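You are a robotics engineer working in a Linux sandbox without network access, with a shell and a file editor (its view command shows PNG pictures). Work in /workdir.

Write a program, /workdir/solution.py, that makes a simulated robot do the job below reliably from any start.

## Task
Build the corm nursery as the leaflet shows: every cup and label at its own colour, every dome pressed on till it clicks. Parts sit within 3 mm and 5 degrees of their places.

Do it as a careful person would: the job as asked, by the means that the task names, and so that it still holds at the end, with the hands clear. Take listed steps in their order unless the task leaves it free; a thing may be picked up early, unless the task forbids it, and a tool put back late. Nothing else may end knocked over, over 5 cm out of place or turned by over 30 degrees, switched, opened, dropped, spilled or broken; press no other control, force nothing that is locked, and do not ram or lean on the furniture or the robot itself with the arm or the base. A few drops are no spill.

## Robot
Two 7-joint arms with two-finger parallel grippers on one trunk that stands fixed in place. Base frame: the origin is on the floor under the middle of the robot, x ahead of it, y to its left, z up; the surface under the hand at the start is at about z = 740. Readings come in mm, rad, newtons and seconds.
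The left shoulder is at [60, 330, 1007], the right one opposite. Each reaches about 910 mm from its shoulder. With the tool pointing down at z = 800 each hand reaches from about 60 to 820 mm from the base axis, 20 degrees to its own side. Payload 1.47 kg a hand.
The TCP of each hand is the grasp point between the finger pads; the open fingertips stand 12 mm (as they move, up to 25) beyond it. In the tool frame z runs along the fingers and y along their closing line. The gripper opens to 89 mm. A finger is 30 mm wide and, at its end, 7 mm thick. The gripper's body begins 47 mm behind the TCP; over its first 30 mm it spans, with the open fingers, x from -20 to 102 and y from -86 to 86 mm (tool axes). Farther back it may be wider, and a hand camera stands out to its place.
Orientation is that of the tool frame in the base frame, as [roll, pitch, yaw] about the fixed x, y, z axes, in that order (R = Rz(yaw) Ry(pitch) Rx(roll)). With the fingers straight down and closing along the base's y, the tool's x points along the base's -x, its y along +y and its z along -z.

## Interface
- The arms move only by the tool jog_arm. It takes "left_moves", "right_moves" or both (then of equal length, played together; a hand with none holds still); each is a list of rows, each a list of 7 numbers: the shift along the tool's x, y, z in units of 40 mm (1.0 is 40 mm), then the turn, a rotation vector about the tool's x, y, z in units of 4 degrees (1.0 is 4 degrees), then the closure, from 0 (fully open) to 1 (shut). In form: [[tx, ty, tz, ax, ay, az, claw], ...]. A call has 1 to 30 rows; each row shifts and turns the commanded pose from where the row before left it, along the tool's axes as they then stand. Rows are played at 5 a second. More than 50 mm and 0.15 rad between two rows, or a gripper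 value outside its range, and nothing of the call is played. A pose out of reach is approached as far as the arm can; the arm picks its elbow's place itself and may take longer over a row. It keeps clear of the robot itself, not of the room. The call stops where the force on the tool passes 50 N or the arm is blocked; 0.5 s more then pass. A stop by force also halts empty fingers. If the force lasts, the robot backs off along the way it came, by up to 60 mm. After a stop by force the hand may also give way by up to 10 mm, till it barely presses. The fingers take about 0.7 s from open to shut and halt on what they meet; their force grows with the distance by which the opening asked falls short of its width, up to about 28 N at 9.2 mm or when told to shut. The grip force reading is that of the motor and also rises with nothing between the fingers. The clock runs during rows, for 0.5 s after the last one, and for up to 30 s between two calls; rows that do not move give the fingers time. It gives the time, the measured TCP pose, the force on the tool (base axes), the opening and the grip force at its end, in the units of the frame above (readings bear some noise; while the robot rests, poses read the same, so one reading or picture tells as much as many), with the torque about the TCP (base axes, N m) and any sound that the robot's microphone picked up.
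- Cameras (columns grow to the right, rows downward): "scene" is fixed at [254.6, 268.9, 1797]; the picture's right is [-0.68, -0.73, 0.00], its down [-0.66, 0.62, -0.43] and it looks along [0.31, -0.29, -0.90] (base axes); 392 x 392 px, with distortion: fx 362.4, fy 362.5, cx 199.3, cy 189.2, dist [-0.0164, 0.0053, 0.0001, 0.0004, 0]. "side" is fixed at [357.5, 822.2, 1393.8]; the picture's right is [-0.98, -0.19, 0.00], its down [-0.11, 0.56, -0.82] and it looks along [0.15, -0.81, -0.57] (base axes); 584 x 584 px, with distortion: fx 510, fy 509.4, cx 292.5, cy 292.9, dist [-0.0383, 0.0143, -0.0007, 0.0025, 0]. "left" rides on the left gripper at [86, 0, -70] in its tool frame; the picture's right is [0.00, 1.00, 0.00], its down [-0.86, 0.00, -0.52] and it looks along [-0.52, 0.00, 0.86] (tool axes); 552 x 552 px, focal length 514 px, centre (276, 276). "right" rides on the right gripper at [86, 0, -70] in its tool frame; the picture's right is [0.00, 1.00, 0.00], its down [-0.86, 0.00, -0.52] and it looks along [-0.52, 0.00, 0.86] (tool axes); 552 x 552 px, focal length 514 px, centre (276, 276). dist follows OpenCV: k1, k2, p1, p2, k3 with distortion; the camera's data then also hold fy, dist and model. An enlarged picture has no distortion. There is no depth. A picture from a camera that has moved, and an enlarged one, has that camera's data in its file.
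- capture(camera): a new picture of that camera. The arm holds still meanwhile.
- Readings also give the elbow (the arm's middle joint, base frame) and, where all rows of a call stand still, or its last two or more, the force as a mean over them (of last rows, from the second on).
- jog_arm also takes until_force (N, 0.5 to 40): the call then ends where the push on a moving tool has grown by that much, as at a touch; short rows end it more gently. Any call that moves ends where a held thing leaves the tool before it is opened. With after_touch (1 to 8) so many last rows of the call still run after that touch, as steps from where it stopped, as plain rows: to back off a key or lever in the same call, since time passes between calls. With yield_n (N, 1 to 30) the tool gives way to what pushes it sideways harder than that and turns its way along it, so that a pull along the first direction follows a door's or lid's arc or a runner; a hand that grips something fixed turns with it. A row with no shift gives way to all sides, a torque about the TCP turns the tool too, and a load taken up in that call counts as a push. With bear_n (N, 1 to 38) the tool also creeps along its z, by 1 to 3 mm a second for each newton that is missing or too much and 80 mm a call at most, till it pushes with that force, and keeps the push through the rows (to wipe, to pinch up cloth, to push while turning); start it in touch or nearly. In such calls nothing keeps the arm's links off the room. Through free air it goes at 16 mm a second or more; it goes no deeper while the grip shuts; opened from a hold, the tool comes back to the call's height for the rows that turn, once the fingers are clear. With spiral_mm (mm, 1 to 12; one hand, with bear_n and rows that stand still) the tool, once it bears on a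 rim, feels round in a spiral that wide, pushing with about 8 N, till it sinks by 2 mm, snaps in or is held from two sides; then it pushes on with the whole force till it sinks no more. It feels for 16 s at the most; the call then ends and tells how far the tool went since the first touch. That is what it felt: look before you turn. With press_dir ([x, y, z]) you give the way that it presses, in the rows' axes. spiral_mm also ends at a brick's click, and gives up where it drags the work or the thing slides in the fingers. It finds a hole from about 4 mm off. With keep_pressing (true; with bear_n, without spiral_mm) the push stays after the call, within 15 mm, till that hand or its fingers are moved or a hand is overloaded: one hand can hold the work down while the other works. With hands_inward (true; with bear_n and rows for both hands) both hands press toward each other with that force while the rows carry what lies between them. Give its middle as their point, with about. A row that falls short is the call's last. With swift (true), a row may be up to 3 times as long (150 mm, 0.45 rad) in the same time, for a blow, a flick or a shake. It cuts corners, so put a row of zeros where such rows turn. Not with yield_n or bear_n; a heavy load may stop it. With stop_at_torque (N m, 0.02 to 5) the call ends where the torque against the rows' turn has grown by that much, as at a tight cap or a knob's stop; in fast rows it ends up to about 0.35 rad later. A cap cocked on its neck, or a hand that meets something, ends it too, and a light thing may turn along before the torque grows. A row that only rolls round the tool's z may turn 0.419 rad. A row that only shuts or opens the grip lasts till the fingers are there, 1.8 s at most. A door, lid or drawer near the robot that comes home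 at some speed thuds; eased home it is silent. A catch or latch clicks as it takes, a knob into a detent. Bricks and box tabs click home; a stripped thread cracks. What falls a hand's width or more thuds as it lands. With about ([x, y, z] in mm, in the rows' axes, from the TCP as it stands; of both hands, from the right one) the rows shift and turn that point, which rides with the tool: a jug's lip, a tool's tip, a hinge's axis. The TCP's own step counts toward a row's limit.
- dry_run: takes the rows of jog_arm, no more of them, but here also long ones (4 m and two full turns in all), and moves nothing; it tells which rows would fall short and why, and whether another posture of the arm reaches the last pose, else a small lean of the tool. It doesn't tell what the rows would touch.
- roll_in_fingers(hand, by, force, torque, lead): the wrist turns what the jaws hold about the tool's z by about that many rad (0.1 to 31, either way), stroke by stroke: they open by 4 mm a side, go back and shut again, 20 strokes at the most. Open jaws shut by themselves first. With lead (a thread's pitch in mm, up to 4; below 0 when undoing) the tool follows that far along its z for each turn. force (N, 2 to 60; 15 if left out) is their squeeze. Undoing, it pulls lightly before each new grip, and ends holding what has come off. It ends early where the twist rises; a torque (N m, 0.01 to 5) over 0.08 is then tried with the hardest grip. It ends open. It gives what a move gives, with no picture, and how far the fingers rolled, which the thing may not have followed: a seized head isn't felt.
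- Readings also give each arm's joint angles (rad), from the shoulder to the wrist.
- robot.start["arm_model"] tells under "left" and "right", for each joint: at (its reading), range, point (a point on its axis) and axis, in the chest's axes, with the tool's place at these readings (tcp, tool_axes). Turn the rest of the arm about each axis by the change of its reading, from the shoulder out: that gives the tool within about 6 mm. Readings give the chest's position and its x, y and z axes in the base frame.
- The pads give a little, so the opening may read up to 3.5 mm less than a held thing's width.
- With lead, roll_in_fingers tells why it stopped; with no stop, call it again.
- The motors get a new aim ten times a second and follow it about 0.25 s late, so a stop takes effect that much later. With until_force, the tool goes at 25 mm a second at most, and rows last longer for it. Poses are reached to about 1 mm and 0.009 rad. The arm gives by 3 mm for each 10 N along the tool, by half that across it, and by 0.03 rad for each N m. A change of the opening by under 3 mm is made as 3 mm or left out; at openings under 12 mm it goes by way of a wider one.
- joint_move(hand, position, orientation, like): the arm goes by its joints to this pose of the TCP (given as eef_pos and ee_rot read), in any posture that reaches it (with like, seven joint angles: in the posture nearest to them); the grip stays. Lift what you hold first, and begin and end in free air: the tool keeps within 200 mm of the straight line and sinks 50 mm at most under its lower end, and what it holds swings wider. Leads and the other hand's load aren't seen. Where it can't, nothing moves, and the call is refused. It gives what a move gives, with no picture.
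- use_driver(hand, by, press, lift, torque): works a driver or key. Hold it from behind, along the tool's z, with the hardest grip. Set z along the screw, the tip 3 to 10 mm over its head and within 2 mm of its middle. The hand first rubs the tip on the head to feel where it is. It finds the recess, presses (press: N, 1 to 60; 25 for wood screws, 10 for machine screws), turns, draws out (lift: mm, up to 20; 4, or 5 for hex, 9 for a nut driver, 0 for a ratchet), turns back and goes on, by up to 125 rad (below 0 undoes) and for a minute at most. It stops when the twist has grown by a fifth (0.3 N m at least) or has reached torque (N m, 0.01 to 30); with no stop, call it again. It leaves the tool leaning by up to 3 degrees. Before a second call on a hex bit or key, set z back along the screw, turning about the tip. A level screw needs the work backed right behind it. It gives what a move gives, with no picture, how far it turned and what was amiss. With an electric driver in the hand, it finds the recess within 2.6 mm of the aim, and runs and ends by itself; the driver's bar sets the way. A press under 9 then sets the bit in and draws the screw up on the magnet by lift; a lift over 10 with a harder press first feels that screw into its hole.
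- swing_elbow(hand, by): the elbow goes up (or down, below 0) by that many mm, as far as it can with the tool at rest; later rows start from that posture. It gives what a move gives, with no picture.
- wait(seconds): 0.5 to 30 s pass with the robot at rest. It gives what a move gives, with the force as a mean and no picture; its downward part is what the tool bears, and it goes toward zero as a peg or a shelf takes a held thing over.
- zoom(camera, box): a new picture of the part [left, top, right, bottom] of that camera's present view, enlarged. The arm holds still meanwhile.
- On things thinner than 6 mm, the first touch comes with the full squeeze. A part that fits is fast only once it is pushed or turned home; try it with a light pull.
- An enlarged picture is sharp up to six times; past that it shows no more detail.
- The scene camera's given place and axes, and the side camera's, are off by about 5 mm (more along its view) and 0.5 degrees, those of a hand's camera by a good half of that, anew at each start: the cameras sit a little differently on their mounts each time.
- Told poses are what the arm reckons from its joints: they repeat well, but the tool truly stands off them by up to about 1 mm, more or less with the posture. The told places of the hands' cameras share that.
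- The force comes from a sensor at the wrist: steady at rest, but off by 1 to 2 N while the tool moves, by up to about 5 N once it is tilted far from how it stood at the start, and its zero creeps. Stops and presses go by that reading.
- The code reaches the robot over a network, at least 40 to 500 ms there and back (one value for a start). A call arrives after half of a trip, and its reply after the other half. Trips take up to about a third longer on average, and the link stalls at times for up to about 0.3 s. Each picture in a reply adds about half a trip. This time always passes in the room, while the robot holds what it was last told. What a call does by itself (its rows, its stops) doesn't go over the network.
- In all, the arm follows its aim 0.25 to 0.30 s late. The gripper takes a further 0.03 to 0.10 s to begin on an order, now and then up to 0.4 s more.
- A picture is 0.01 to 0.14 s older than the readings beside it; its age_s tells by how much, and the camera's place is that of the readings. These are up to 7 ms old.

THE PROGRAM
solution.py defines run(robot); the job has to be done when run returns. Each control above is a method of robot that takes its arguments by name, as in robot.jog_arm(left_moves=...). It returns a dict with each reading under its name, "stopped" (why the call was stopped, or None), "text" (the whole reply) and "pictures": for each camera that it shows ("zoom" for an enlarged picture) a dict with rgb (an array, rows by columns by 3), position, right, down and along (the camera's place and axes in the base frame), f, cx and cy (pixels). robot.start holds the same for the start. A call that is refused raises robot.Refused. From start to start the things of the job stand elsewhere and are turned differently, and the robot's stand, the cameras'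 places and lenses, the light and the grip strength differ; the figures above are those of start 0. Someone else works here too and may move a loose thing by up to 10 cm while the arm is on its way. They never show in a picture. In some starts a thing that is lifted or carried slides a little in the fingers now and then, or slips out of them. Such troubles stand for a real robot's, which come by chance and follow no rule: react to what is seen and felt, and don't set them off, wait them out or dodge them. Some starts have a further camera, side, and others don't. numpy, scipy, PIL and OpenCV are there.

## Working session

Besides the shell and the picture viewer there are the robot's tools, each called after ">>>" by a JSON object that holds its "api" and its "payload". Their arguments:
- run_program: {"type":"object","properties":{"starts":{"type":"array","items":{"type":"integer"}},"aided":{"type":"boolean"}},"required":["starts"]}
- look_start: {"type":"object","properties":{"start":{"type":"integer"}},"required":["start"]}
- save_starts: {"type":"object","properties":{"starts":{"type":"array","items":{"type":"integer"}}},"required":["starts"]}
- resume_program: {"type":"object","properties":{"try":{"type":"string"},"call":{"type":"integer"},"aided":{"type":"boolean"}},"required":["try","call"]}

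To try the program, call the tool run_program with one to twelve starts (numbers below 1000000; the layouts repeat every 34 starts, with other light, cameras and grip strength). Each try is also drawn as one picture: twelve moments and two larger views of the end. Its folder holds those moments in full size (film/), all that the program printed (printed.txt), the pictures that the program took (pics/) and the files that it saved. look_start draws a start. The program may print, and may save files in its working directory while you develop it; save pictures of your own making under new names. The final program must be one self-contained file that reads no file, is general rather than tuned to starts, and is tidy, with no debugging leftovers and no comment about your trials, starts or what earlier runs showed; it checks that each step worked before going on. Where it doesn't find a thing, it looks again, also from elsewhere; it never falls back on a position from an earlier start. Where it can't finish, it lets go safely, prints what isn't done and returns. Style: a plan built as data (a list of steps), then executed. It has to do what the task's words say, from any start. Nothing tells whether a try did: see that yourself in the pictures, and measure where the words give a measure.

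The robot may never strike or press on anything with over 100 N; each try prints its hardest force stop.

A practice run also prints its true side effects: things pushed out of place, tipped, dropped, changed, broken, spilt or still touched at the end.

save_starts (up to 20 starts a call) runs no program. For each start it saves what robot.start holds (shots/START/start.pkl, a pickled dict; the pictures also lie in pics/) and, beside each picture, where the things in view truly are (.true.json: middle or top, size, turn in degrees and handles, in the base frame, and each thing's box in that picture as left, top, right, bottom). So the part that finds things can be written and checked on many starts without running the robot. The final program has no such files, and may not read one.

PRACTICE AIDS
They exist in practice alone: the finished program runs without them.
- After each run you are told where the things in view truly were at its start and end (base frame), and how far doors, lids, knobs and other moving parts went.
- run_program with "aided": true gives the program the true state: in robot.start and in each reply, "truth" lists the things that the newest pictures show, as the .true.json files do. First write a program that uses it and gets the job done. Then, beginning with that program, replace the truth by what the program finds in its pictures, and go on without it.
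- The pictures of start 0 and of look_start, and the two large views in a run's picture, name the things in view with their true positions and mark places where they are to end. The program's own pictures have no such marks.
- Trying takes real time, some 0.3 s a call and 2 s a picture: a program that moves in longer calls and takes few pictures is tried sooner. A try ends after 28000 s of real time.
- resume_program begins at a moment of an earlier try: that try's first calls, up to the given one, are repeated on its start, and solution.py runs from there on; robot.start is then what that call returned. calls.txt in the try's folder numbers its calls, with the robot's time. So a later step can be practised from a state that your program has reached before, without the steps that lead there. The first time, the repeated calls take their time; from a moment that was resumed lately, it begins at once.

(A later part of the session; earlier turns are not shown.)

```bash
cd /workdir; for d in $(ls -d runs/* | tail -4); do echo == $d; grep "CUPS\|pop\|thud\|!!\|steadies" $d/dbg.txt | cut -c1-150 | head -30; done
```

```text
== runs/042_start75
!! pick: the dome isn't where it was
   steadies [('left', '(605.9 140.8 800.1 yaw -18.8 lean 60.2)', '[-0.3 0.9 0.4 1.5 0.7 1.3 -0.7]')]
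   CUPS 0 0 -69 | 0 0 -166 | 0 0 -33 | 0 0 116 | 0 0 119 | 0 0 -88
   CUPS 0 0 -69 | 0 0 -166 | 0 0 -33 | 0 0 116 | 0 0 119 | 0 0 -88
   CUPS 0 0 -69 | 0 0 -166 | 0 0 -33 | 0 0 116 | 0 0 119 | 0 0 -88
   CUPS 0 0 -69 | 0 0 -166 | 0 0 -33 | 0 0 116 | 0 0 119 | 0 0 -88
   CUPS 0 0 -69 | 0 0 -166 | 0 0 -33 | 0 0 116 | 0 0 119 | 0 0 -88
   CUPS 0 0 -69 | 0 0 -166 | 0 0 -33 | 0 0 116 | 0 0 119 | 0 0 -88
   steadies [('left', '(605.9 140.8 800.1 yaw -18.8 lean 60.2)', '[-0.3 0.9 0.4 1.5 0.7 1.3 -0.7]'), ('right', '(616.2 -131.4 801.6 yaw 40.8 lean 50.1
   CUPS 0 0 -69 | 0 0 -166 | 0 0 -33 | 0 0 116 | 0 0 119 | 0 0 -88
   CUPS 0 0 -69 | 0 0 -166 | 0 0 -33 | 0 0 116 | 0 0 119 | 0 0 -88
   CUPS 0 0 -69 | 0 0 -166 | 0 0 -33 | 0 0 116 | 0 0 119 | 0 0 -88
== runs/042_start76
   steadies [('right', '(552.0 -141.1 797.6 yaw 0.1 lean 60.0)', '[-0.4 0.6 0.4 2.0 1.1 0.9 -0.9]')]
   CUPS 0 0 -147 | 0 0 101 | 0 0 -35 | 0 0 -153 | 0 0 -48 | 0 0 113
   CUPS 0 0 -147 | 0 0 101 | 0 0 -35 | 0 0 -153 | 0 0 -48 | 0 0 113
   CUPS 0 0 -147 | 0 0 101 | 0 0 -35 | 0 0 -153 | 0 0 -48 | 0 0 113
   CUPS 0 0 -147 | 0 0 101 | 0 0 -35 | 0 0 -153 | 0 0 -48 | 0 0 113
   CUPS 0 0 -147 | 0 0 101 | 0 0 -35 | 0 0 -153 | 0 0 -48 | 0 0 113
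   CUPS 0 0 -147 | 0 0 101 | 0 0 -35 | 0 0 -153 | 0 0 -48 | 0 0 113
   CUPS 0 0 -147 | 0 0 101 | 0 0 -35 | 0 0 -153 | 0 0 -48 | 0 0 113
   CUPS 0 0 -147 | 0 0 101 | 0 0 -35 | 0 0 -153 | 0 0 -48 | 0 0 113
   CUPS 0 0 -147 | 0 0 101 | 0 0 -35 | 0 0 -153 | 0 0 -48 | 0 0 113
== runs/042_start81
   steadies [('left', '(551.0 27.8 800.4 yaw -22.8 lean 60.2)', '[-0.2 0.9 0.5 1.7 0.7 1.1 -0.7]')]
   CUPS 0 0 13 | 0 0 -100 | 0 0 -125 | 0 0 -159 | 0 0 49 | 0 0 106
   CUPS 0 0 13 | 0 0 -100 | 0 0 -125 | 0 0 -159 | 0 0 49 | 0 0 106
   CUPS 0 0 13 | 0 0 -100 | 0 0 -125 | 0 0 -159 | 0 0 49 | 0 0 106
   CUPS 0 0 13 | 0 0 -100 | 0 0 -125 | 0 0 -159 | 0 0 49 | 0 0 106
   CUPS 0 0 13 | 0 0 -100 | 0 0 -125 | 0 0 -159 | 0 0 49 | 0 0 106
   CUPS 0 0 13 | 0 0 -100 | 0 0 -125 | 0 0 -159 | 0 0 49 | 0 0 106
   steadies [('left', '(551.0 27.8 800.4 yaw -22.8 lean 60.2)', '[-0.2 0.9 0.5 1.7 0.7 1.1 -0.7]'), ('right', '(542.6 -250.7 800.0 yaw 36.9 lean 60.2)
   CUPS 0 0 13 | 0 0 -100 | 0 0 -125 | 0 0 -159 | 0 0 49 | 0 0 106
   CUPS 0 0 13 | 0 0 -100 | 0 0 -125 | 0 0 -159 | 0 0 49 | 0 0 106
   CUPS 0 0 13 | 0 0 -100 | 0 0 -125 | 0 0 -159 | 0 0 49 | 0 0 106
== runs/042_start82
    t349 19r  (565.1 253.8 883.6 yaw 15.9 lean 0.3) off [ 82.8 170.3  11.4] F [0.0, 0.3, 0.3] op 0.0 ['heard: thud', 'stopped in row 9 (left hand): th
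!! put: the left arm was stopped: stopped in row 9 (left hand): the held thing left the tool; the commanded pose is now the measured one
!! put: the left arm was stopped: stopped in row 5 (left hand): the held thing left the tool; the commanded pose is now the measured one
   steadies [('left', '(585.6 118.3 800.2 yaw -21.9 lean 60.1)', '[-0.2 0.9 0.4 1.6 0.7 1.3 -0.7]')]
   CUPS 0 0 68 | 0 0 132 | 0 0 18 | 0 0 15 | 0 0 167 | 0 0 43
   CUPS 0 0 68 | 0 0 132 | 0 0 18 | 0 0 15 | 0 0 167 | 0 0 43
   CUPS 0 0 68 | 0 0 132 | 0 0 18 | 0 0 15 | 0 0 167 | 0 0 43
   CUPS 0 0 68 | 0 0 132 | 0 0 18 | 0 0 15 | 0 0 167 | 0 0 43
   CUPS 0 0 68 | 0 0 132 | 0 0 18 | 0 0 15 | 0 0 167 | 0 0 43
   CUPS 0 0 68 | 0 0 132 | 0 0 18 | 0 0 15 | 0 0 167 | 0 0 43
   steadies [('left', '(585.6 118.3 800.2 yaw -21.9 lean 60.1)', '[-0.2 0.9 0.4 1.6 0.7 1.3 -0.7]'), ('right', '(362.4 -20.4 804.3 yaw -1.6 lean 30.2)
   CUPS 0 0 68 | 0 0 132 | 0 0 18 | 0 0 15 | 0 0 167 | 0 0 43
   CUPS 0 0 68 | 0 0 132 | 0 0 18 | 0 0 15 | 0 0 167 | 0 0 43
   CUPS 0 0 68 | 0 0 132 | 0 0 18 | 0 0 15 | 0 0 167 | 0 0 43
```

```bash
cd /workdir; n=$(grep -n "^press_home" runs/042_start76/dbg.txt | head -1 | cut -d: -f1); tail -n +$((n-26)) runs/042_start76/dbg.txt | sed 's/ off \[[^]]*\]//; s/ q\[.*//' | cut -c1-150 | head -64; for d in runs/042*; do echo $d; grep -A1 "heard: snap" $d/dbg.txt | grep " lean [0-9]* (" | cut -c1-110; done
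```

```text
    t703 3r  (587.8 -20.5 863.9 yaw -0.4 lean 0.2) F [0.0, -0.1, -0.1] op 33.6 
  look 67 right (587.7 -21.2 907.7 yaw -0.5 lean 0.4)
    fit v67 dome (587.7 -20.7 794.9 yaw -90.1 lean 0.2) d [ 0.8 -0.3  0.9] r [-0.1 -0.1 -0. ] m 0.82
choose_way ['dome on purple cup 3']
  left cost 0.4 (357.1 -110.3 740.0 yaw -0.0 lean 0.0) pick (357.1 -110.3 809.0 yaw -10.0 lean 0.0) direct
pick 
    t715 3r  (519.3 620.8 1109.7 yaw 20.0 lean 0.4) F [0.4, 0.0, 0.1] op 88.8 
  look 68 left (357.8 -110.8 854.6 yaw -10.3 lean 0.2)
    fit v68 dome (356.6 -110.5 740.0 yaw 0.0 lean 0.0) d [ 0.1 -0.1  0. ] r [ 0. -0.  0.] m 0.76
    t722 3r  (357.1 -110.9 854.4 yaw -9.8 lean 0.2) F [0.3, 0.2, 0.2] op 33.6 
    t724 10r unti5.0 (357.0 -110.4 809.2 yaw -9.8 lean 0.1) F [0.3, 0.2, 0.2] op 33.6 
    t726 3r  (357.0 -110.5 809.4 yaw -9.8 lean 0.1) F [0.2, 0.0, 0.8] op 15.6 
put 
  look 69 left (565.1 -86.6 934.0 yaw -10.3 lean 0.1)
    fit v69 dome (564.8 -86.8 863.9 yaw -0.5 lean 0.4) d [0.2 0.3 0.7] r [-0.2  0.3 -0. ] m 0.64
    fit v69 dome (565.8 -86.9 866.9 yaw -0.5 lean 1.2) d [ 0.4  0.2 -0.2] r [-0.2  0.2 -0. ] m 0.58
    fit v69 deck (551.8 1.2 777.0 yaw -89.9 lean 0.0) d [0.1 0.  0. ] r [-0.  -0.  -0.2] m 0.77
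    fit v69 cup (587.8 -87.9 753.0 yaw -0.0 lean 0.0) d [-0.2  0.8  0. ] r [-0. -0. -0.] m 0.73
    t732 3r  (588.7 -88.1 934.0 yaw -10.3 lean 0.3) F [0.5, 0.0, 0.1] op 15.6 
    t735 12r unti5.0 (588.2 -87.7 878.6 yaw -10.3 lean 0.4) F [0.4, 0.3, 0.1] op 15.6 
    t737 3r  (588.2 -87.8 878.8 yaw -10.3 lean 0.6) F [0.3, 0.2, 0.1] op 15.6 
    t739 11r unti4.0 (588.7 -88.3 864.9 yaw -10.3 lean 0.6) F [0.4, 0.2, 1.2] op 15.6 ['touch']
    t742 10r bear5 (588.8 -88.6 864.7 yaw -10.3 lean 0.5) F [-0.2, 0.8, 4.7] op 15.6 
    t744 3r  (588.7 -88.6 864.9 yaw -10.3 lean 0.6) F [0.4, 0.1, 0.2] op 33.6 
  look 70 left (588.3 -87.3 907.6 yaw -10.3 lean 0.6)
    fit v70 dome (588.0 -88.6 794.7 yaw -89.9 lean 0.3) d [ 0.6 -0.3  0.7] r [-0.  -0.3  0. ] m 0.73
press_home ['dome on white cup 1 pressed till it clicks']
steady ['dome on white cup 1 pressed till it clicks']
    t759 3r  (520.8 -618.6 1109.2 yaw -19.9 lean 0.1) F [-0.1, -0.2, 0.0] op 0.0 
    t766 10r unti3.0 (551.8 -140.8 805.1 yaw 0.1 lean 60.0) F [0.1, -0.1, 0.0] op 0.0 
    t769 10r bear4.0 keepTrue (552.0 -141.1 797.6 yaw 0.1 lean 60.0) F [-1.8, -1.7, 3.2] op 0.0 
   steadies [('right', '(552.0 -141.1 797.6 yaw 0.1 lean 60.0)', '[-0.4 0.6 0.4 2.0 1.1 0.9 -0.9]')]
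    t771 3r  (520.5 619.8 1109.8 yaw 20.0 lean 0.1) F [0.3, 0.2, 0.1] op 0.0 
  look 71 left (516.2 51.4 918.0 yaw 0.1 lean 0.2)
    fit v71 deck (552.1 1.4 777.0 yaw -89.9 lean 0.0) d [ 0.3  0.2 -0. ] r [-0. -0.  0.] m 0.91
    fit v71 dome (516.4 51.2 794.3 yaw -89.9 lean 0.5) d [ 0.4 -0.1  0.3] r [-0.1 -0.5  0. ] m 0.76
    t780 16r unti3.0 (516.4 51.0 875.2 yaw 0.1 lean 0.2) F [0.4, 0.4, 0.7] op 0.0 ['touch']
    t782 7r  (515.9 52.0 875.3 yaw 0.1 lean 0.5) F [0.0, -0.1, 5.6] op 0.0 
    t782 lean 8 (515.9 52.0 875.3 yaw 0.1 lean 0.5) push [-0.3 -0.6  5.4]
    t785 8r  (515.6 51.9 875.1 yaw 0.1 lean 0.8) F [-0.1, 0.9, 13.8] op 0.0 
    t785 lean 14 (515.6 51.9 875.1 yaw 0.1 lean 0.8) push [-0.4  0.4 13.6]
    t786 6r  (515.4 52.1 874.9 yaw 0.1 lean 1.1) F [0.2, 0.4, 16.2] op 0.0 
    t786 lean 18 (515.4 52.1 874.9 yaw 0.1 lean 1.1) push [-0.1 -0.1 16. ]
    t788 6r  (515.4 52.1 874.1 yaw 0.1 lean 1.2) F [0.6, -0.5, 20.1] op 0.0 ['heard: snap'][0.5 0.3 0.0 1.9 0.0 0.9 0.6]
    t788 lean 22 (515.4 52.1 874.1 yaw 0.1 lean 1.2) push [ 0.3 -1.  19.9]
    t791 11r  (515.5 51.9 874.2 yaw 0.1 lean 0.7) F [2.3, -0.4, 9.0] op 0.0 
    t791 lean 7.0 (515.5 51.9 874.2 yaw 0.1 lean 0.7) push [ 2.  -0.9  8.8]
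    t793 lean 3.0 (515.8 51.8 874.2 yaw 0.1 lean 0.4) push [-0.2  0.4  5.7]
    t795 lean 1.0 (515.9 51.7 874.2 yaw 0.1 lean 0.2) push [-0.3  0.1  2.5]
   CUPS 0 0 -147 | 0 0 101 | 0 0 -35 | 0 0 -153 | 0 0 -48 | 0 0 113
press_home ['dome on white cup 2 pressed till it clicks']
  look 72 left (515.2 -18.1 916.8 yaw -10.0 lean 0.2)
    fit v72 deck (551.8 1.5 777.0 yaw -89.8 lean 0.0) d [-0.2  0.1 -0. ] r [ 0. -0.  0.] m 0.94
    fit v72 dome (516.0 -18.7 794.6 yaw -89.8 lean 0.4) d [ 0.6 -0.1  0.6] r [ 0.  -0.4  0. ] m 0.78
    t808 16r unti3.0 (516.0 -18.6 875.3 yaw -9.7 lean 0.1) F [0.4, 0.5, 0.8] op 0.0 ['touch']
    t810 7r  (515.7 -17.9 875.3 yaw -9.7 lean 0.2) F [0.2, -0.1, 5.2] op 0.0 
    t810 lean 8 (515.7 -17.9 875.3 yaw -9.7 lean 0.2) push [ 0.1 -0.2  5.2]
    t812 8r  (515.3 -17.7 875.2 yaw -9.7 lean 0.7) F [0.4, 0.0, 13.1] op 0.0 
    t812 lean 14 (515.3 -17.7 875.2 yaw -9.7 lean 0.7) push [ 0.3 -0.1 13.1]
    t814 6r  (515.2 -17.7 874.9 yaw -9.7 lean 0.9) F [0.0, 0.6, 16.8] op 0.0 
    t814 lean 18 (515.2 -17.7 874.9 yaw -9.7 lean 0.9) push [-0.1  0.5 16.8]
    t816 6r  (515.1 -17.8 874.1 yaw -9.7 lean 1.0) F [1.0, -0.3, 18.7] op 0.0 ['heard: snap'][0.6 0.4 0.1 1.8 -0.0 0.9 0.5]
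    t816 lean 22 (515.1 -17.8 874.1 yaw -9.7 lean 1.0) push [ 0.9 -0.4 18.7]
    t818 10r  (515.4 -18.0 874.0 yaw -9.7 lean 0.5) F [-0.1, 0.7, 10.8] op 0.0 
runs/042_start75
    t854 lean 22 (565.1 50.0 873.4 yaw 1.0 lean 1.4) push [ 1.6  0.7 18.4]
    t880 lean 22 (566.1 -19.5 873.2 yaw 1.0 lean 1.3) push [ 1.1  0.4 18.6]
    t907 lean 22 (567.4 -89.3 873.4 yaw 1.0 lean 1.0) push [ 0.2 -0.1 19.1]
    t934 lean 22 (646.3 52.5 875.1 yaw 1.3 lean 8.9) push [ 2.7  1.6 17.8]
    t961 lean 22 (638.7 -18.2 873.2 yaw 1.1 lean 1.5) push [ 2.9  1.3 17.1]
    t987 lean 22 (640.1 -87.9 873.0 yaw 1.1 lean 1.3) push [ 1.2 -0.2 19. ]
runs/042_start76
    t788 lean 22 (515.4 52.1 874.1 yaw 0.1 lean 1.2) push [ 0.3 -1.  19.9]
    t816 lean 22 (515.1 -17.8 874.1 yaw -9.7 lean 1.0) push [ 0.9 -0.4 18.7]
    t843 lean 22 (515.1 -88.3 874.1 yaw -9.7 lean 1.2) push [ 0.3 -1.3 19.2]
    t870 lean 22 (587.5 51.9 874.3 yaw 0.2 lean 1.1) push [ 1.  -0.6 18.5]
    t897 lean 22 (587.4 -17.4 874.3 yaw 0.2 lean 1.3) push [ 1.  -1.2 18.9]
    t924 lean 22 (587.1 -86.7 874.2 yaw -10.0 lean 1.5) push [ 2.7 -1.5 17.7]
runs/042_start81
    t770 lean 22 (503.9 -62.2 872.6 yaw 7.4 lean 1.0) push [-1.4 -0.3 20.5]
    t797 lean 22 (500.0 -131.3 872.9 yaw -3.1 lean 0.8) push [-0.1  0.  20.3]
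    t822 lean 22 (496.9 -201.7 872.5 yaw -2.8 lean 0.9) push [ 0.   1.1 20.1]
    t850 lean 22 (575.5 -64.4 872.6 yaw 7.0 lean 0.9) push [ 0.4 -0.4 20.3]
    t875 lean 22 (572.9 -136.0 872.5 yaw -3.1 lean 1.2) push [ 1.8  0.5 19.4]
    t901 lean 22 (570.0 -205.4 872.6 yaw -3.2 lean 1.1) push [ 1.9  0.3 18. ]
runs/042_start82
    t1065 lean 22 (496.5 99.3 873.6 yaw 8.2 lean 1.6) push [ 0.3  0.6 19.7]
    t1092 lean 22 (436.4 66.1 873.3 yaw 8.2 lean 1.0) push [-0.1 -0.4 19. ]
    t1119 lean 22 (374.6 33.4 873.4 yaw 7.8 lean 1.2) push [ 1.  -0.4 20.2]
    t1145 lean 22 (532.2 35.3 873.4 yaw 8.3 lean 1.3) push [-0.5 -1.  20.5]
    t1170 lean 18 (470.3 2.8 873.5 yaw 8.4 lean 0.8) push [ 0.1  1.1 15.8]
    t1196 lean 22 (408.4 -30.2 873.5 yaw 7.9 lean 1.2) push [ 0.   0.3 20.4]
```

View /workdir/runs/042_start82/film.png

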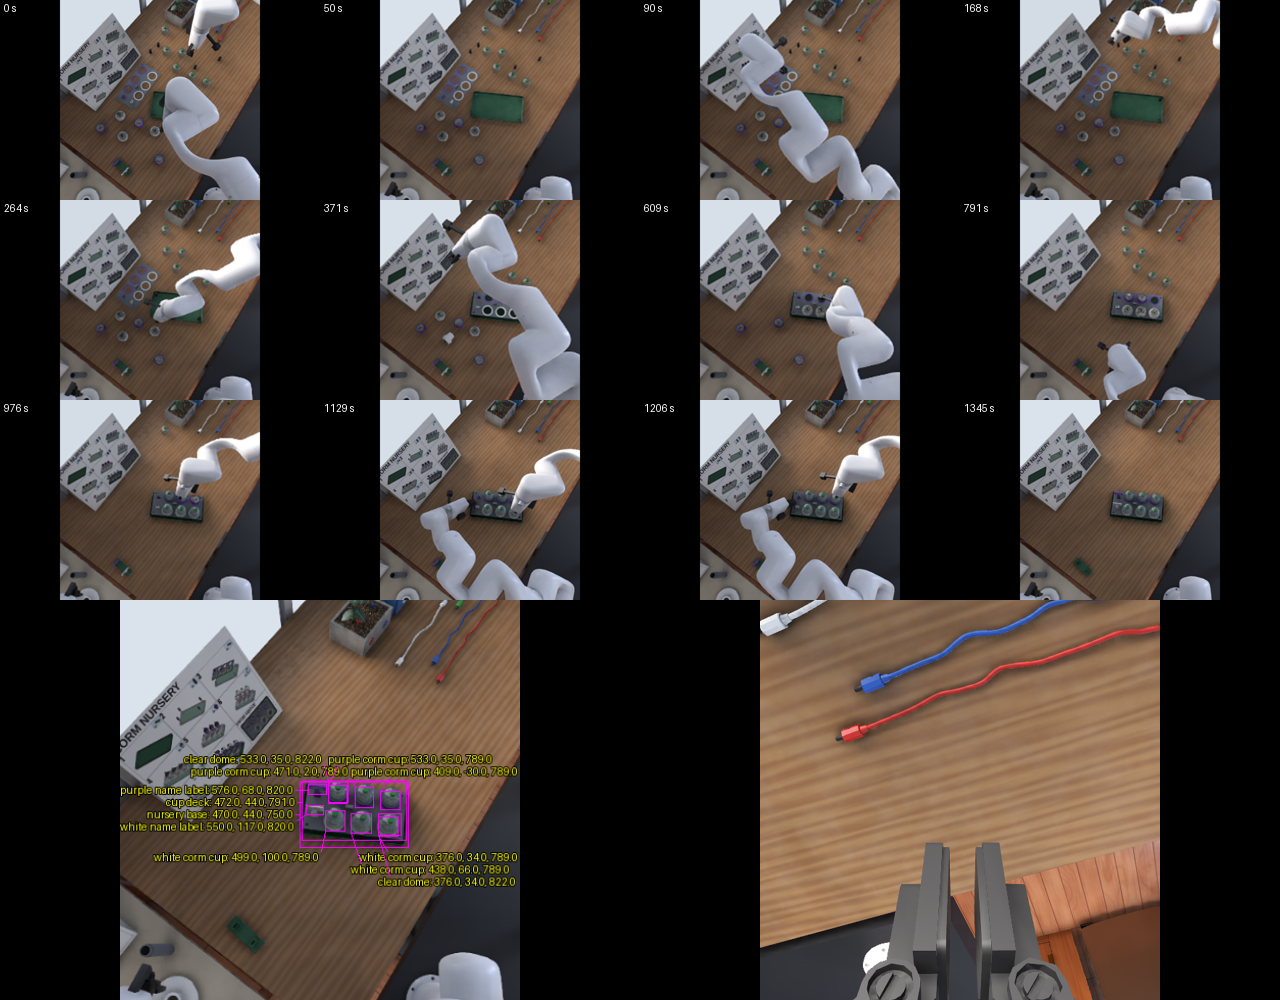

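>>> {"api": "run_program", "payload": {"starts": [83,84,85,86,87,88,89,90,91,92,93,94]}}

```text
start 83: the program ran to its end; ended at 1148 s after 523 calls; force stops 0; side effects: none; picture: runs/043_start83/film.png
truly, at the start (base frame, mm): nursery base middle [544.0, -88.0, 750.0], turned -95.0 degrees; deck leg middle [674.0, -275.0, 760.0], turned -134.0 degrees; deck leg middle [657.0, -334.0, 760.0], turned 160.0 degrees; deck leg middle [774.0, -487.0, 760.0], turned -49.0 degrees; deck leg middle [420.0, -215.0, 760.0], turned 164.0 degrees; cup deck middle [722.0, -100.0, 754.0], turned -90.0 degrees; white corm cup middle [391.0, 72.0, 776.0], turned 124.0 degrees; white corm cup middle [630.0, 181.0, 776.0], turned 14.0 degrees; white corm cup middle [754.0, 113.0, 776.0], turned 35.0 degrees; white name label middle [538.0, 301.0, 787.0], turned -83.0 degrees; purple corm cup middle [513.0, 143.0, 776.0], turned -145.0 degrees; purple corm cup middle [594.0, 105.0, 776.0], turned -99.0 degrees; purple corm cup middle [738.0, 235.0, 776.0], turned -1.0 degrees; purple name label middle [598.0, 307.0, 787.0], turned -83.0 degrees; clear dome middle [503.0, -298.0, 767.0], turned -30.0 degrees; clear dome middle [590.0, -302.0, 767.0], turned 84.0 degrees
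truly, at the end (base frame, mm): nursery base middle [544.0, -88.0, 750.0], turned -95.0 degrees; deck leg middle [609.0, 27.0, 766.0], turned -108.0 degrees; deck leg middle [502.0, 37.0, 766.0], turned -165.0 degrees; deck leg middle [588.0, -214.0, 766.0], turned -54.0 degrees; deck leg middle [480.0, -204.0, 766.0], turned 168.0 degrees; cup deck middle [545.0, -88.0, 791.0], turned -95.0 degrees; white corm cup middle [508.0, -105.0, 789.0], turned 170.0 degrees; white corm cup middle [514.0, -36.0, 789.0], turned -54.0 degrees; white corm cup middle [502.0, -175.0, 789.0], turned -100.0 degrees; white name label middle [527.0, 17.0, 820.0], turned -95.0 degrees; purple corm cup middle [573.0, -181.0, 789.0], turned 160.0 degrees; purple corm cup middle [580.0, -112.0, 789.0], turned -145.0 degrees; purple corm cup middle [586.0, -42.0, 789.0], turned 44.0 degrees; purple name label middle [582.0, 12.0, 820.0], turned -95.0 degrees; clear dome middle [580.0, -112.0, 822.0], turned -25.0 degrees; clear dome middle [502.0, -175.0, 822.0], turned 88.0 degrees
The nursery is built.

start 84: the simulator could not run this start; take another

start 85: the program ran to its end; ended at 2341 s after 996 calls; force stops 0; side effects: none; picture: runs/043_start85/film.png
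truly, at the start (base frame, mm): nursery base middle [541.0, 93.0, 750.0], turned -93.0 degrees; deck leg middle [430.0, -100.0, 760.0], turned -168.0 degrees; deck leg middle [810.0, -222.0, 760.0], turned -167.0 degrees; deck leg middle [430.0, -152.0, 760.0], turned -101.0 degrees; deck leg middle [804.0, -183.0, 760.0], turned 162.0 degrees; cup deck middle [709.0, 107.0, 754.0], turned -88.0 degrees; white corm cup middle [516.0, 290.0, 776.0], turned -64.0 degrees; white corm cup middle [626.0, 402.0, 776.0], turned 119.0 degrees; white corm cup middle [721.0, 310.0, 776.0], turned -73.0 degrees; white name label middle [460.0, 486.0, 787.0], turned -117.0 degrees; purple corm cup middle [404.0, 292.0, 776.0], turned 173.0 degrees; purple corm cup middle [630.0, 320.0, 776.0], turned -168.0 degrees; purple corm cup middle [674.0, 510.0, 776.0], turned 146.0 degrees; purple name label middle [513.0, 459.0, 787.0], turned -117.0 degrees; clear dome middle [524.0, -191.0, 767.0], turned -9.0 degrees; clear dome middle [556.0, -101.0, 767.0], turned 95.0 degrees
truly, at the end (base frame, mm): nursery base middle [542.0, 93.0, 750.0], turned -93.0 degrees; deck leg middle [591.0, -30.0, 766.0], turned -130.0 degrees; deck leg middle [601.0, 212.0, 766.0], turned 140.0 degrees; deck leg middle [483.0, -25.0, 766.0], turned -84.0 degrees; deck leg middle [493.0, 217.0, 766.0], turned 179.0 degrees; cup deck middle [543.0, 93.0, 791.0], turned -92.0 degrees; white corm cup middle [503.0, 5.0, 789.0], turned -16.0 degrees; white corm cup middle [506.0, 75.0, 789.0], turned -156.0 degrees; white corm cup middle [509.0, 145.0, 789.0], turned -147.0 degrees; white name label middle [403.0, 155.0, 741.0], turned 24.0 degrees; purple corm cup middle [575.0, 2.0, 789.0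], turned 130.0 degrees; purple corm cup middle [578.0, 71.0, 789.0], turned 150.0 degrees; purple corm cup middle [582.0, 142.0, 789.0], turned -167.0 degrees; purple name label middle [513.0, 459.0, 787.0], turned -117.0 degrees; clear dome middle [578.0, 71.0, 822.0], turned -1.0 degrees; clear dome middle [582.0, 142.0, 822.0], turned 101.0 degrees
dome on purple cup 2: the dome isn't where it was
white label in its socket: the left arm was stopped: stopped in row 14 (left hand): the held thing left the tool; the commanded pose is now the measured one
white label in its socket: no hand gets both to a label and to its seat
white label in its socket: no hand gets both to a label and to its seat
white label in its socket: no hand gets both to a label and to its seat
white label in its socket: the label had to be laid down another way round
white label in its socket: the label had to be laid down another way round
white label in its socket: the label had to be laid down another way round
white label in its socket: the label had to be laid down another way round
Not done: white label in its socket; purple label in its socket; look over the finished nursery

start 86: the program ran to its end; ended at 1196 s after 536 calls; force stops 0; side effects: none; picture: runs/043_start86/film.png
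truly, at the start (base frame, mm): nursery base middle [403.0, 4.0, 750.0], turned -170.0 degrees; deck leg middle [326.0, -179.0, 760.0], turned -44.0 degrees; deck leg middle [729.0, -353.0, 760.0], turned -129.0 degrees; deck leg middle [407.0, -220.0, 760.0], turned -45.0 degrees; deck leg middle [405.0, -134.0, 760.0], turned -169.0 degrees; cup deck middle [706.0, 43.0, 754.0], turned -96.0 degrees; white corm cup middle [372.0, 255.0, 776.0], turned 91.0 degrees; white corm cup middle [455.0, 241.0, 776.0], turned 32.0 degrees; white corm cup middle [686.0, 238.0, 776.0], turned 156.0 degrees; white name label middle [603.0, 449.0, 787.0], turned -83.0 degrees; purple corm cup middle [418.0, 380.0, 776.0], turned 147.0 degrees; purple corm cup middle [571.0, 177.0, 776.0], turned 18.0 degrees; purple corm cup middle [771.0, 345.0, 776.0], turned -60.0 degrees; purple name label middle [662.0, 457.0, 787.0], turned -83.0 degrees; clear dome middle [512.0, -161.0, 767.0], turned 54.0 degrees; clear dome middle [604.0, -155.0, 767.0], turned 94.0 degrees
truly, at the end (base frame, mm): nursery base middle [403.0, 5.0, 750.0], turned -170.0 degrees; deck leg middle [513.0, 79.0, 766.0], turned -14.0 degrees; deck leg middle [275.0, 36.0, 766.0], turned -89.0 degrees; deck leg middle [294.0, -70.0, 766.0], turned -32.0 degrees; deck leg middle [532.0, -27.0, 766.0], turned -149.0 degrees; cup deck middle [404.0, 5.0, 791.0], turned -170.0 degrees; white corm cup middle [309.0, 25.0, 789.0], turned 62.0 degrees; white corm cup middle [378.0, 38.0, 789.0], turned 22.0 degrees; white corm cup middle [447.0, 50.0, 789.0], turned 178.0 degrees; white name label middle [501.0, 51.0, 820.0], turned 10.0 degrees; purple corm cup middle [391.0, -33.0, 789.0], turned -170.0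 degrees; purple corm cup middle [460.0, -21.0, 789.0], turned -9.0 degrees; purple corm cup middle [322.0, -47.0, 789.0], turned -26.0 degrees; purple name label middle [511.0, -4.0, 820.0], turned 10.0 degrees; clear dome middle [322.0, -47.0, 822.0], turned 50.0 degrees; clear dome middle [391.0, -33.0, 822.0], turned 103.0 degrees
The nursery is built.

start 87: the program ran to its end; ended at 1296 s after 580 calls; force stops 0; side effects: none; picture: runs/043_start87/film.png
truly, at the start (base frame, mm): nursery base middle [451.0, 111.0, 750.0], turned 179.0 degrees; deck leg middle [436.0, -6.0, 760.0], turned -44.0 degrees; deck leg middle [543.0, -13.0, 760.0], turned 179.0 degrees; deck leg middle [562.0, -298.0, 760.0], turned 70.0 degrees; deck leg middle [293.0, -136.0, 760.0], turned -135.0 degrees; cup deck middle [722.0, 50.0, 754.0], turned -90.0 degrees; white corm cup middle [468.0, 255.0, 776.0], turned 102.0 degrees; white corm cup middle [605.0, 337.0, 776.0], turned 130.0 degrees; white corm cup middle [706.0, 277.0, 776.0], turned 136.0 degrees; white name label middle [439.0, 455.0, 787.0], turned -114.0 degrees; purple corm cup middle [449.0, 343.0, 776.0], turned -180.0 degrees; purple corm cup middle [575.0, 244.0, 776.0], turned -164.0 degrees; purple corm cup middle [621.0, 423.0, 776.0], turned -125.0 degrees; purple name label middle [494.0, 431.0, 787.0], turned -114.0 degrees; clear dome middle [509.0, -102.0, 767.0], turned 56.0 degrees; clear dome middle [595.0, -61.0, 767.0], turned 172.0 degrees
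truly, at the end (base frame, mm): nursery base middle [451.0, 111.0, 750.0], turned 179.0 degrees; deck leg middle [572.0, 56.0, 766.0], turned -45.0 degrees; deck leg middle [331.0, 167.0, 766.0], turned -151.0 degrees; deck leg middle [330.0, 59.0, 766.0], turned 99.0 degrees; deck leg middle [573.0, 164.0, 766.0], turned -95.0 degrees; cup deck middle [452.0, 111.0, 791.0], turned 179.0 degrees; white corm cup middle [363.0, 148.0, 789.0], turned 91.0 degrees; white corm cup middle [433.0, 147.0, 789.0], turned 100.0 degrees; white corm cup middle [503.0, 146.0, 789.0], turned 156.0 degrees; white name label middle [556.0, 138.0, 820.0], turned 180.0 degrees; purple corm cup middle [362.0, 76.0, 789.0], turned -140.0 degrees; purple corm cup middle [433.0, 75.0, 789.0], turned -124.0 degrees; purple corm cup middle [502.0, 74.0, 789.0], turned -165.0 degrees; purple name label middle [555.0, 82.0, 820.0], turned 179.0 degrees; clear dome middle [502.0, 74.0, 822.0], turned 65.0 degrees; clear dome middle [363.0, 148.0, 822.0], turned -179.0 degrees
deck on the legs: the fingers didn't close on the deck
The nursery is built.

start 88: the program ran to its end; ended at 2697 s after 1036 calls; force stops 0; side effects: none; picture: runs/043_start88/film.png
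truly, at the start (base frame, mm): nursery base middle [534.0, -6.0, 750.0], turned -94.0 degrees; deck leg middle [447.0, -251.0, 760.0], turned 52.0 degrees; deck leg middle [394.0, -132.0, 760.0], turned 6.0 degrees; deck leg middle [660.0, -407.0, 760.0], turned 173.0 degrees; deck leg middle [734.0, -283.0, 760.0], turned 75.0 degrees; cup deck middle [723.0, 20.0, 754.0], turned -89.0 degrees; white corm cup middle [444.0, 196.0, 776.0], turned 56.0 degrees; white corm cup middle [618.0, 299.0, 776.0], turned 107.0 degrees; white corm cup middle [797.0, 263.0, 776.0], turned 69.0 degrees; white name label middle [456.0, 374.0, 787.0], turned -77.0 degrees; purple corm cup middle [525.0, 281.0, 776.0], turned 169.0 degrees; purple corm cup middle [700.0, 209.0, 776.0], turned -164.0 degrees; purple corm cup middle [712.0, 286.0, 776.0], turned -90.0 degrees; purple name label middle [515.0, 387.0, 787.0], turned -77.0 degrees; clear dome middle [526.0, -205.0, 767.0], turned 96.0 degrees; clear dome middle [611.0, -209.0, 767.0], turned 84.0 degrees
truly, at the end (base frame, mm): nursery base middle [534.0, -6.0, 750.0], turned -94.0 degrees; deck leg middle [580.0, -130.0, 766.0], turned 58.0 degrees; deck leg middle [487.0, 118.0, 766.0], turned 32.0 degrees; deck leg middle [595.0, 112.0, 766.0], turned 129.0 degrees; deck leg middle [472.0, -123.0, 766.0], turned 70.0 degrees; cup deck middle [535.0, -6.0, 791.0], turned -94.0 degrees; white corm cup middle [497.0, -23.0, 789.0], turned 93.0 degrees; white corm cup middle [501.0, 47.0, 789.0], turned 43.0 degrees; white corm cup middle [493.0, -93.0, 789.0], turned 154.0 degrees; white name label middle [513.0, 99.0, 820.0], turned -94.0 degrees; purple corm cup middle [574.0, 42.0, 789.0], turned -144.0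 degrees; purple corm cup middle [569.0, -28.0, 789.0], turned 107.0 degrees; purple corm cup middle [566.0, -98.0, 789.0], turned -129.0 degrees; purple name label middle [535.0, 286.0, 757.0], turned -85.0 degrees; clear dome middle [566.0, -98.0, 822.0], turned 103.0 degrees; clear dome middle [569.0, -28.0, 822.0], turned 90.0 degrees
white cup 2 in its ring: the cup isn't where it was
dome on white cup 2: the dome isn't where it was
purple label in its socket: the left arm was stopped: stopped in row 12 (left hand): the held thing left the tool; the commanded pose is now the measured one
purple label in its socket: a label wasn't found
purple label in its socket: a label wasn't found
purple label in its socket: a label wasn't found
purple label in its socket: a label wasn't found
purple label in its socket: a label wasn't found
purple label in its socket: a label wasn't found
purple label in its socket: a label wasn't found
Not done: purple label in its socket; look over the finished nursery

start 89: the simulator could not run this start; take another

start 90: the simulator could not run this start; take another

start 91: the simulator could not run this start; take another

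start 92: the program did not end by itself; ended at 88 s after 49 calls; force stops 0; side effects: none; picture: runs/043_start92/film.png
truly, at the start (base frame, mm): nursery base middle [477.0, 135.0, 750.0], turned 179.0 degrees; deck leg middle [487.0, -187.0, 760.0], turned 66.0 degrees; deck leg middle [542.0, -247.0, 760.0], turned 163.0 degrees; deck leg middle [818.0, -269.0, 760.0], turned 78.0 degrees; deck leg middle [442.0, -312.0, 760.0], turned 70.0 degrees; cup deck middle [722.0, 100.0, 754.0], turned -90.0 degrees; white corm cup middle [461.0, 277.0, 776.0], turned -93.0 degrees; white corm cup middle [546.0, 344.0, 776.0], turned 105.0 degrees; white corm cup middle [757.0, 350.0, 776.0], turned 138.0 degrees; white name label middle [554.0, 492.0, 787.0], turned -84.0 degrees; purple corm cup middle [378.0, 304.0, 776.0], turned -119.0 degrees; purple corm cup middle [666.0, 321.0, 776.0], turned -62.0 degrees; purple corm cup middle [838.0, 385.0, 776.0], turned -2.0 degrees; purple name label middle [614.0, 497.0, 787.0], turned -84.0 degrees; clear dome middle [481.0, -79.0, 767.0], turned 169.0 degrees; clear dome middle [595.0, -38.0, 767.0], turned -6.0 degrees
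truly, at the end (base frame, mm): nursery base middle [477.0, 135.0, 750.0], turned 179.0 degrees; deck leg middle [487.0, -187.0, 760.0], turned 66.0 degrees; deck leg middle [542.0, -247.0, 760.0], turned 163.0 degrees; deck leg middle [818.0, -269.0, 760.0], turned 78.0 degrees; deck leg middle [442.0, -312.0, 760.0], turned 70.0 degrees; cup deck middle [722.0, 100.0, 754.0], turned -90.0 degrees; white corm cup middle [461.0, 277.0, 776.0], turned -93.0 degrees; white corm cup middle [546.0, 344.0, 776.0], turned 105.0 degrees; white corm cup middle [757.0, 350.0, 776.0], turned 138.0 degrees; white name label middle [554.0, 492.0, 787.0], turned -84.0 degrees; purple corm cup middle [378.0, 304.0, 776.0], turned -119.0 degrees; purple corm cup middle [666.0, 321.0, 776.0], turned -62.0 degrees; purple corm cup middle [838.0, 385.0, 776.0], turned -2.0 degrees; purple name label middle [614.0, 497.0, 787.0], turned -84.0 degrees; clear dome middle [481.0, -79.0, 767.0], turned 169.0 degrees; clear dome middle [595.0, -38.0, 767.0], turned -6.0 degrees

start 93: the program ran to its end; ended at 4267 s after 1318 calls; force stops 0; side effects: none; picture: runs/043_start93/film.png
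truly, at the start (base frame, mm): nursery base middle [551.0, -4.0, 750.0], turned -92.0 degrees; deck leg middle [539.0, -302.0, 760.0], turned -59.0 degrees; deck leg middle [408.0, -119.0, 760.0], turned 153.0 degrees; deck leg middle [875.0, -286.0, 760.0], turned -128.0 degrees; deck leg middle [670.0, -222.0, 760.0], turned -137.0 degrees; cup deck middle [722.0, 0.0, 754.0], turned -90.0 degrees; white corm cup middle [502.0, 202.0, 776.0], turned 71.0 degrees; white corm cup middle [741.0, 381.0, 776.0], turned 25.0 degrees; white corm cup middle [707.0, 181.0, 776.0], turned -4.0 degrees; white name label middle [434.0, 383.0, 787.0], turned -62.0 degrees; purple corm cup middle [613.0, 309.0, 776.0], turned 170.0 degrees; purple corm cup middle [618.0, 220.0, 776.0], turned -157.0 degrees; purple corm cup middle [716.0, 293.0, 776.0], turned 31.0 degrees; purple name label middle [487.0, 411.0, 787.0], turned -62.0 degrees; clear dome middle [538.0, -237.0, 767.0], turned 94.0 degrees; clear dome middle [610.0, -232.0, 767.0], turned 94.0 degrees
truly, at the end (base frame, mm): nursery base middle [551.0, -3.0, 750.0], turned -91.0 degrees; deck leg middle [602.0, -125.0, 766.0], turned 8.0 degrees; deck leg middle [494.0, -122.0, 766.0], turned 151.0 degrees; deck leg middle [608.0, 117.0, 766.0], turned -144.0 degrees; deck leg middle [500.0, 120.0, 766.0], turned -131.0 degrees; cup deck middle [551.0, -2.0, 791.0], turned -92.0 degrees; white corm cup middle [512.0, -91.0, 789.0], turned 122.0 degrees; white corm cup middle [516.0, 50.0, 789.0], turned -78.0 degrees; white corm cup middle [501.0, -20.0, 803.0], turned 59.0 degrees; white name label middle [526.0, 102.0, 820.0], turned -92.0 degrees; purple corm cup middle [585.0, -23.0, 789.0], turned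 123.0 degrees; purple corm cup middle [584.0, -93.0, 789.0], turned 163.0 degrees; purple corm cup middle [762.0, -14.0, 765.0], turned -57.0 degrees; purple name label middle [582.0, 100.0, 820.0], turned -92.0 degrees; clear dome middle [585.0, -23.0, 822.0], turned 98.0 degrees; clear dome middle [790.0, 4.0, 765.0], turned -58.0 degrees
look over the finished nursery: not in place: white cup 2 in its ring, purple cup 1 in its ring, dome on white cup 2, dome on purple cup 1
white cup 2 in its ring: no hand gets both to a cup and to its seat
white cup 2 in its ring: no hand gets both to a cup and to its seat
white cup 2 in its ring: no hand gets both to a cup and to its seat
white cup 2 in its ring: no hand gets both to a cup and to its seat
white cup 2 in its ring: no hand gets both to a cup and to its seat
white cup 2 in its ring: no hand gets both to a cup and to its seat
white cup 2 in its ring: no hand gets both to a cup and to its seat
white cup 2 in its ring: no hand gets both to a cup and to its seat
Not done: white cup 2 in its ring; purple cup 1 in its ring; dome on white cup 2; dome on purple cup 1; look over the finished nursery

start 94: the program ran to its end; ended at 1398 s after 653 calls; force stops 0; side effects: none; picture: runs/043_start94/film.png
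truly, at the start (base frame, mm): nursery base middle [481.0, 25.0, 750.0], turned -160.0 degrees; deck leg middle [494.0, -257.0, 760.0], turned -149.0 degrees; deck leg middle [744.0, -228.0, 760.0], turned -103.0 degrees; deck leg middle [873.0, -267.0, 760.0], turned -154.0 degrees; deck leg middle [443.0, -220.0, 760.0], turned 112.0 degrees; cup deck middle [722.0, 0.0, 754.0], turned -90.0 degrees; white corm cup middle [563.0, 192.0, 776.0], turned -27.0 degrees; white corm cup middle [668.0, 339.0, 776.0], turned -2.0 degrees; white corm cup middle [732.0, 255.0, 776.0], turned -20.0 degrees; white name label middle [439.0, 393.0, 787.0], turned -103.0 degrees; purple corm cup middle [485.0, 297.0, 776.0], turned -137.0 degrees; purple corm cup middle [595.0, 273.0, 776.0], turned -100.0 degrees; purple corm cup middle [827.0, 365.0, 776.0], turned -115.0 degrees; purple name label middle [498.0, 380.0, 787.0], turned -103.0 degrees; clear dome middle [363.0, -175.0, 767.0], turned 178.0 degrees; clear dome middle [580.0, -156.0, 767.0], turned -123.0 degrees
truly, at the end (base frame, mm): nursery base middle [481.0, 25.0, 750.0], turned -161.0 degrees; deck leg middle [385.0, -66.0, 766.0], turned -140.0 degrees; deck leg middle [349.0, 36.0, 766.0], turned -91.0 degrees; deck leg middle [577.0, 116.0, 766.0], turned -87.0 degrees; deck leg middle [613.0, 15.0, 766.0], turned 132.0 degrees; cup deck middle [482.0, 25.0, 791.0], turned -161.0 degrees; white corm cup middle [385.0, 28.0, 789.0], turned -47.0 degrees; white corm cup middle [518.0, 76.0, 789.0], turned 37.0 degrees; white corm cup middle [452.0, 52.0, 789.0], turned -20.0 degrees; white name label middle [570.0, 86.0, 820.0], turned -160.0 degrees; purple corm cup middle [476.0, -15.0, 789.0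], turned -96.0 degrees; purple corm cup middle [541.0, 8.0, 789.0], turned -120.0 degrees; purple corm cup middle [409.0, -40.0, 789.0], turned -56.0 degrees; purple name label middle [589.0, 33.0, 820.0], turned -161.0 degrees; clear dome middle [409.0, -40.0, 822.0], turned 178.0 degrees; clear dome middle [476.0, -15.0, 822.0], turned -163.0 degrees
dome on purple cup 1: the right arm was stopped: stopped in row 5 (right hand): the held thing left the tool; the commanded pose is now the measured one
dome on purple cup 1: the right arm was stopped: stopped in row 4 (right hand): the held thing left the tool; the commanded pose is now the measured one
The nursery is built.
```

```bash
cd /workdir; for d in $(ls -d runs/* | tail -12); do echo == $d $(grep -c "heard: snap" $d/dbg.txt) snaps $(grep "peak" $d/dbg.txt); grep "pop\|thud\|!!" $d/dbg.txt | cut -c1-150 | head -10; done
```

```text
== runs/043_start83 6 snaps peak MB 554.976 cpu 93.546827814
== runs/043_start84 0 snaps
== runs/043_start85 6 snaps peak MB 545.82 cpu 234.68575193
!! pick: the dome isn't where it was
    t1236 16r  (484.4 378.3 923.1 yaw 0.7 lean 0.3) off [-7.4 31.8 -0.5] F [0.6, -0.4, 0.1] op 0.0 ['heard: thud', 'stopped in row 14 (left hand): the
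!! put: the left arm was stopped: stopped in row 14 (left hand): the held thing left the tool; the commanded pose is now the measured one
!! fit: no hand gets both to a label and to its seat
!! fit: no hand gets both to a label and to its seat
!! fit: no hand gets both to a label and to its seat
!! set_down: the label had to be laid down another way round
!! set_down: the label had to be laid down another way round
!! set_down: the label had to be laid down another way round
!! set_down: the label had to be laid down another way round
== runs/043_start86 6 snaps peak MB 571.5 cpu 96.862917161
== runs/043_start87 6 snaps peak MB 544.76 cpu 106.182588157
!! pick: the fingers didn't close on the deck
== runs/043_start88 6 snaps peak MB 579.328 cpu 335.20899632
!! pick: the cup isn't where it was
!! pick: the dome isn't where it was
!! put: the left arm was stopped: stopped in row 12 (left hand): the held thing left the tool; the commanded pose is now the measured one
!! search: a label wasn't found
!! search: a label wasn't found
!! search: a label wasn't found
!! search: a label wasn't found
!! search: a label wasn't found
!! search: a label wasn't found
!! search: a label wasn't found
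== runs/043_start89 0 snaps
== runs/043_start90 0 snaps
== runs/043_start91 0 snaps
== runs/043_start92 0 snaps
== runs/043_start93 6 snaps peak MB 691.672 cpu 1038.384283362
!! sign_off: not in place: white cup 2 in its ring, purple cup 1 in its ring, dome on white cup 2, dome on purple cup 1
!! fit: no hand gets both to a cup and to its seat
!! fit: no hand gets both to a cup and to its seat
!! fit: no hand gets both to a cup and to its seat
!! fit: no hand gets both to a cup and to its seat
!! fit: no hand gets both to a cup and to its seat
!! fit: no hand gets both to a cup and to its seat
!! fit: no hand gets both to a cup and to its seat
!! fit: no hand gets both to a cup and to its seat
== runs/043_start94 6 snaps peak MB 568.404 cpu 112.276837609
!! put: the right arm was stopped: stopped in row 5 (right hand): the held thing left the tool; the commanded pose is now the measured one
!! put: the right arm was stopped: stopped in row 4 (right hand): the held thing left the tool; the commanded pose is now the measured one
```

```bash
cd /workdir; ls runs/043_start92 runs/043_start84; cat runs/043_start92/printed.txt | tail; tail -5 runs/043_start92/dbg.txt | cut -c1-200; tail -3 runs/043_start84/dbg.txt | cut -c1-200; dmesg 2>/dev/null | tail -5; cat /sys/fs/cgroup/memory.events 2>/dev/null; cat /sys/fs/cgroup/memory.max /sys/fs/cgroup/memory.peak 2>/dev/null; df -h /workdir | tail -1
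```

```text
runs/043_start84:
dbg.txt
pics
printed.txt
solution.py

runs/043_start92:
calls.txt
dbg.txt
film
film.png
pics
printed.txt
solution.py
    t70 3r  (414.9 -49.8 1153.1 yaw 0.1 lean 20.9) off [ 0.1  0.1 -0.5] F [-0.8, 1.0, 0.2] op 88.9 
  look 8 right (664.5 126.9 919.6 yaw -23.9 lean 39.3) q[1.1 1.1 -0.7 0.9 -0.1 1.0 1.3]
  look 9 right (677.8 73.2 922.1 yaw 33.1 lean 35.7) q[0.6 0.6 0.0 1.6 0.0 0.3 -0.0]
  look 10 right (722.2 39.3 919.2 yaw 90.1 lean 39.0) q[0.0 1.1 0.7 0.9 0.1 1.0 -1.3]
  look 11 right (710.1 94.6 928.8 yaw 33.0 lean 24.0) q[0.5 0.9 0.1 1.0 -0.1 0.8 0.0]
  look 15 left (739.3 54.2 927.9 yaw -21.9 lean 12.0) q[0.5 0.9 -0.1 0.9 0.1 1.1 -0.0]
[array([ 0.11, -1.68,  5.53,  0.2 ,  0.14,  0.02]), array([-1.39,  3.36, -2.85,  0.4 ,  0.08,  0.06])]
take_stock 
/dev/vda        252G  8.6G   73G  11% /
```

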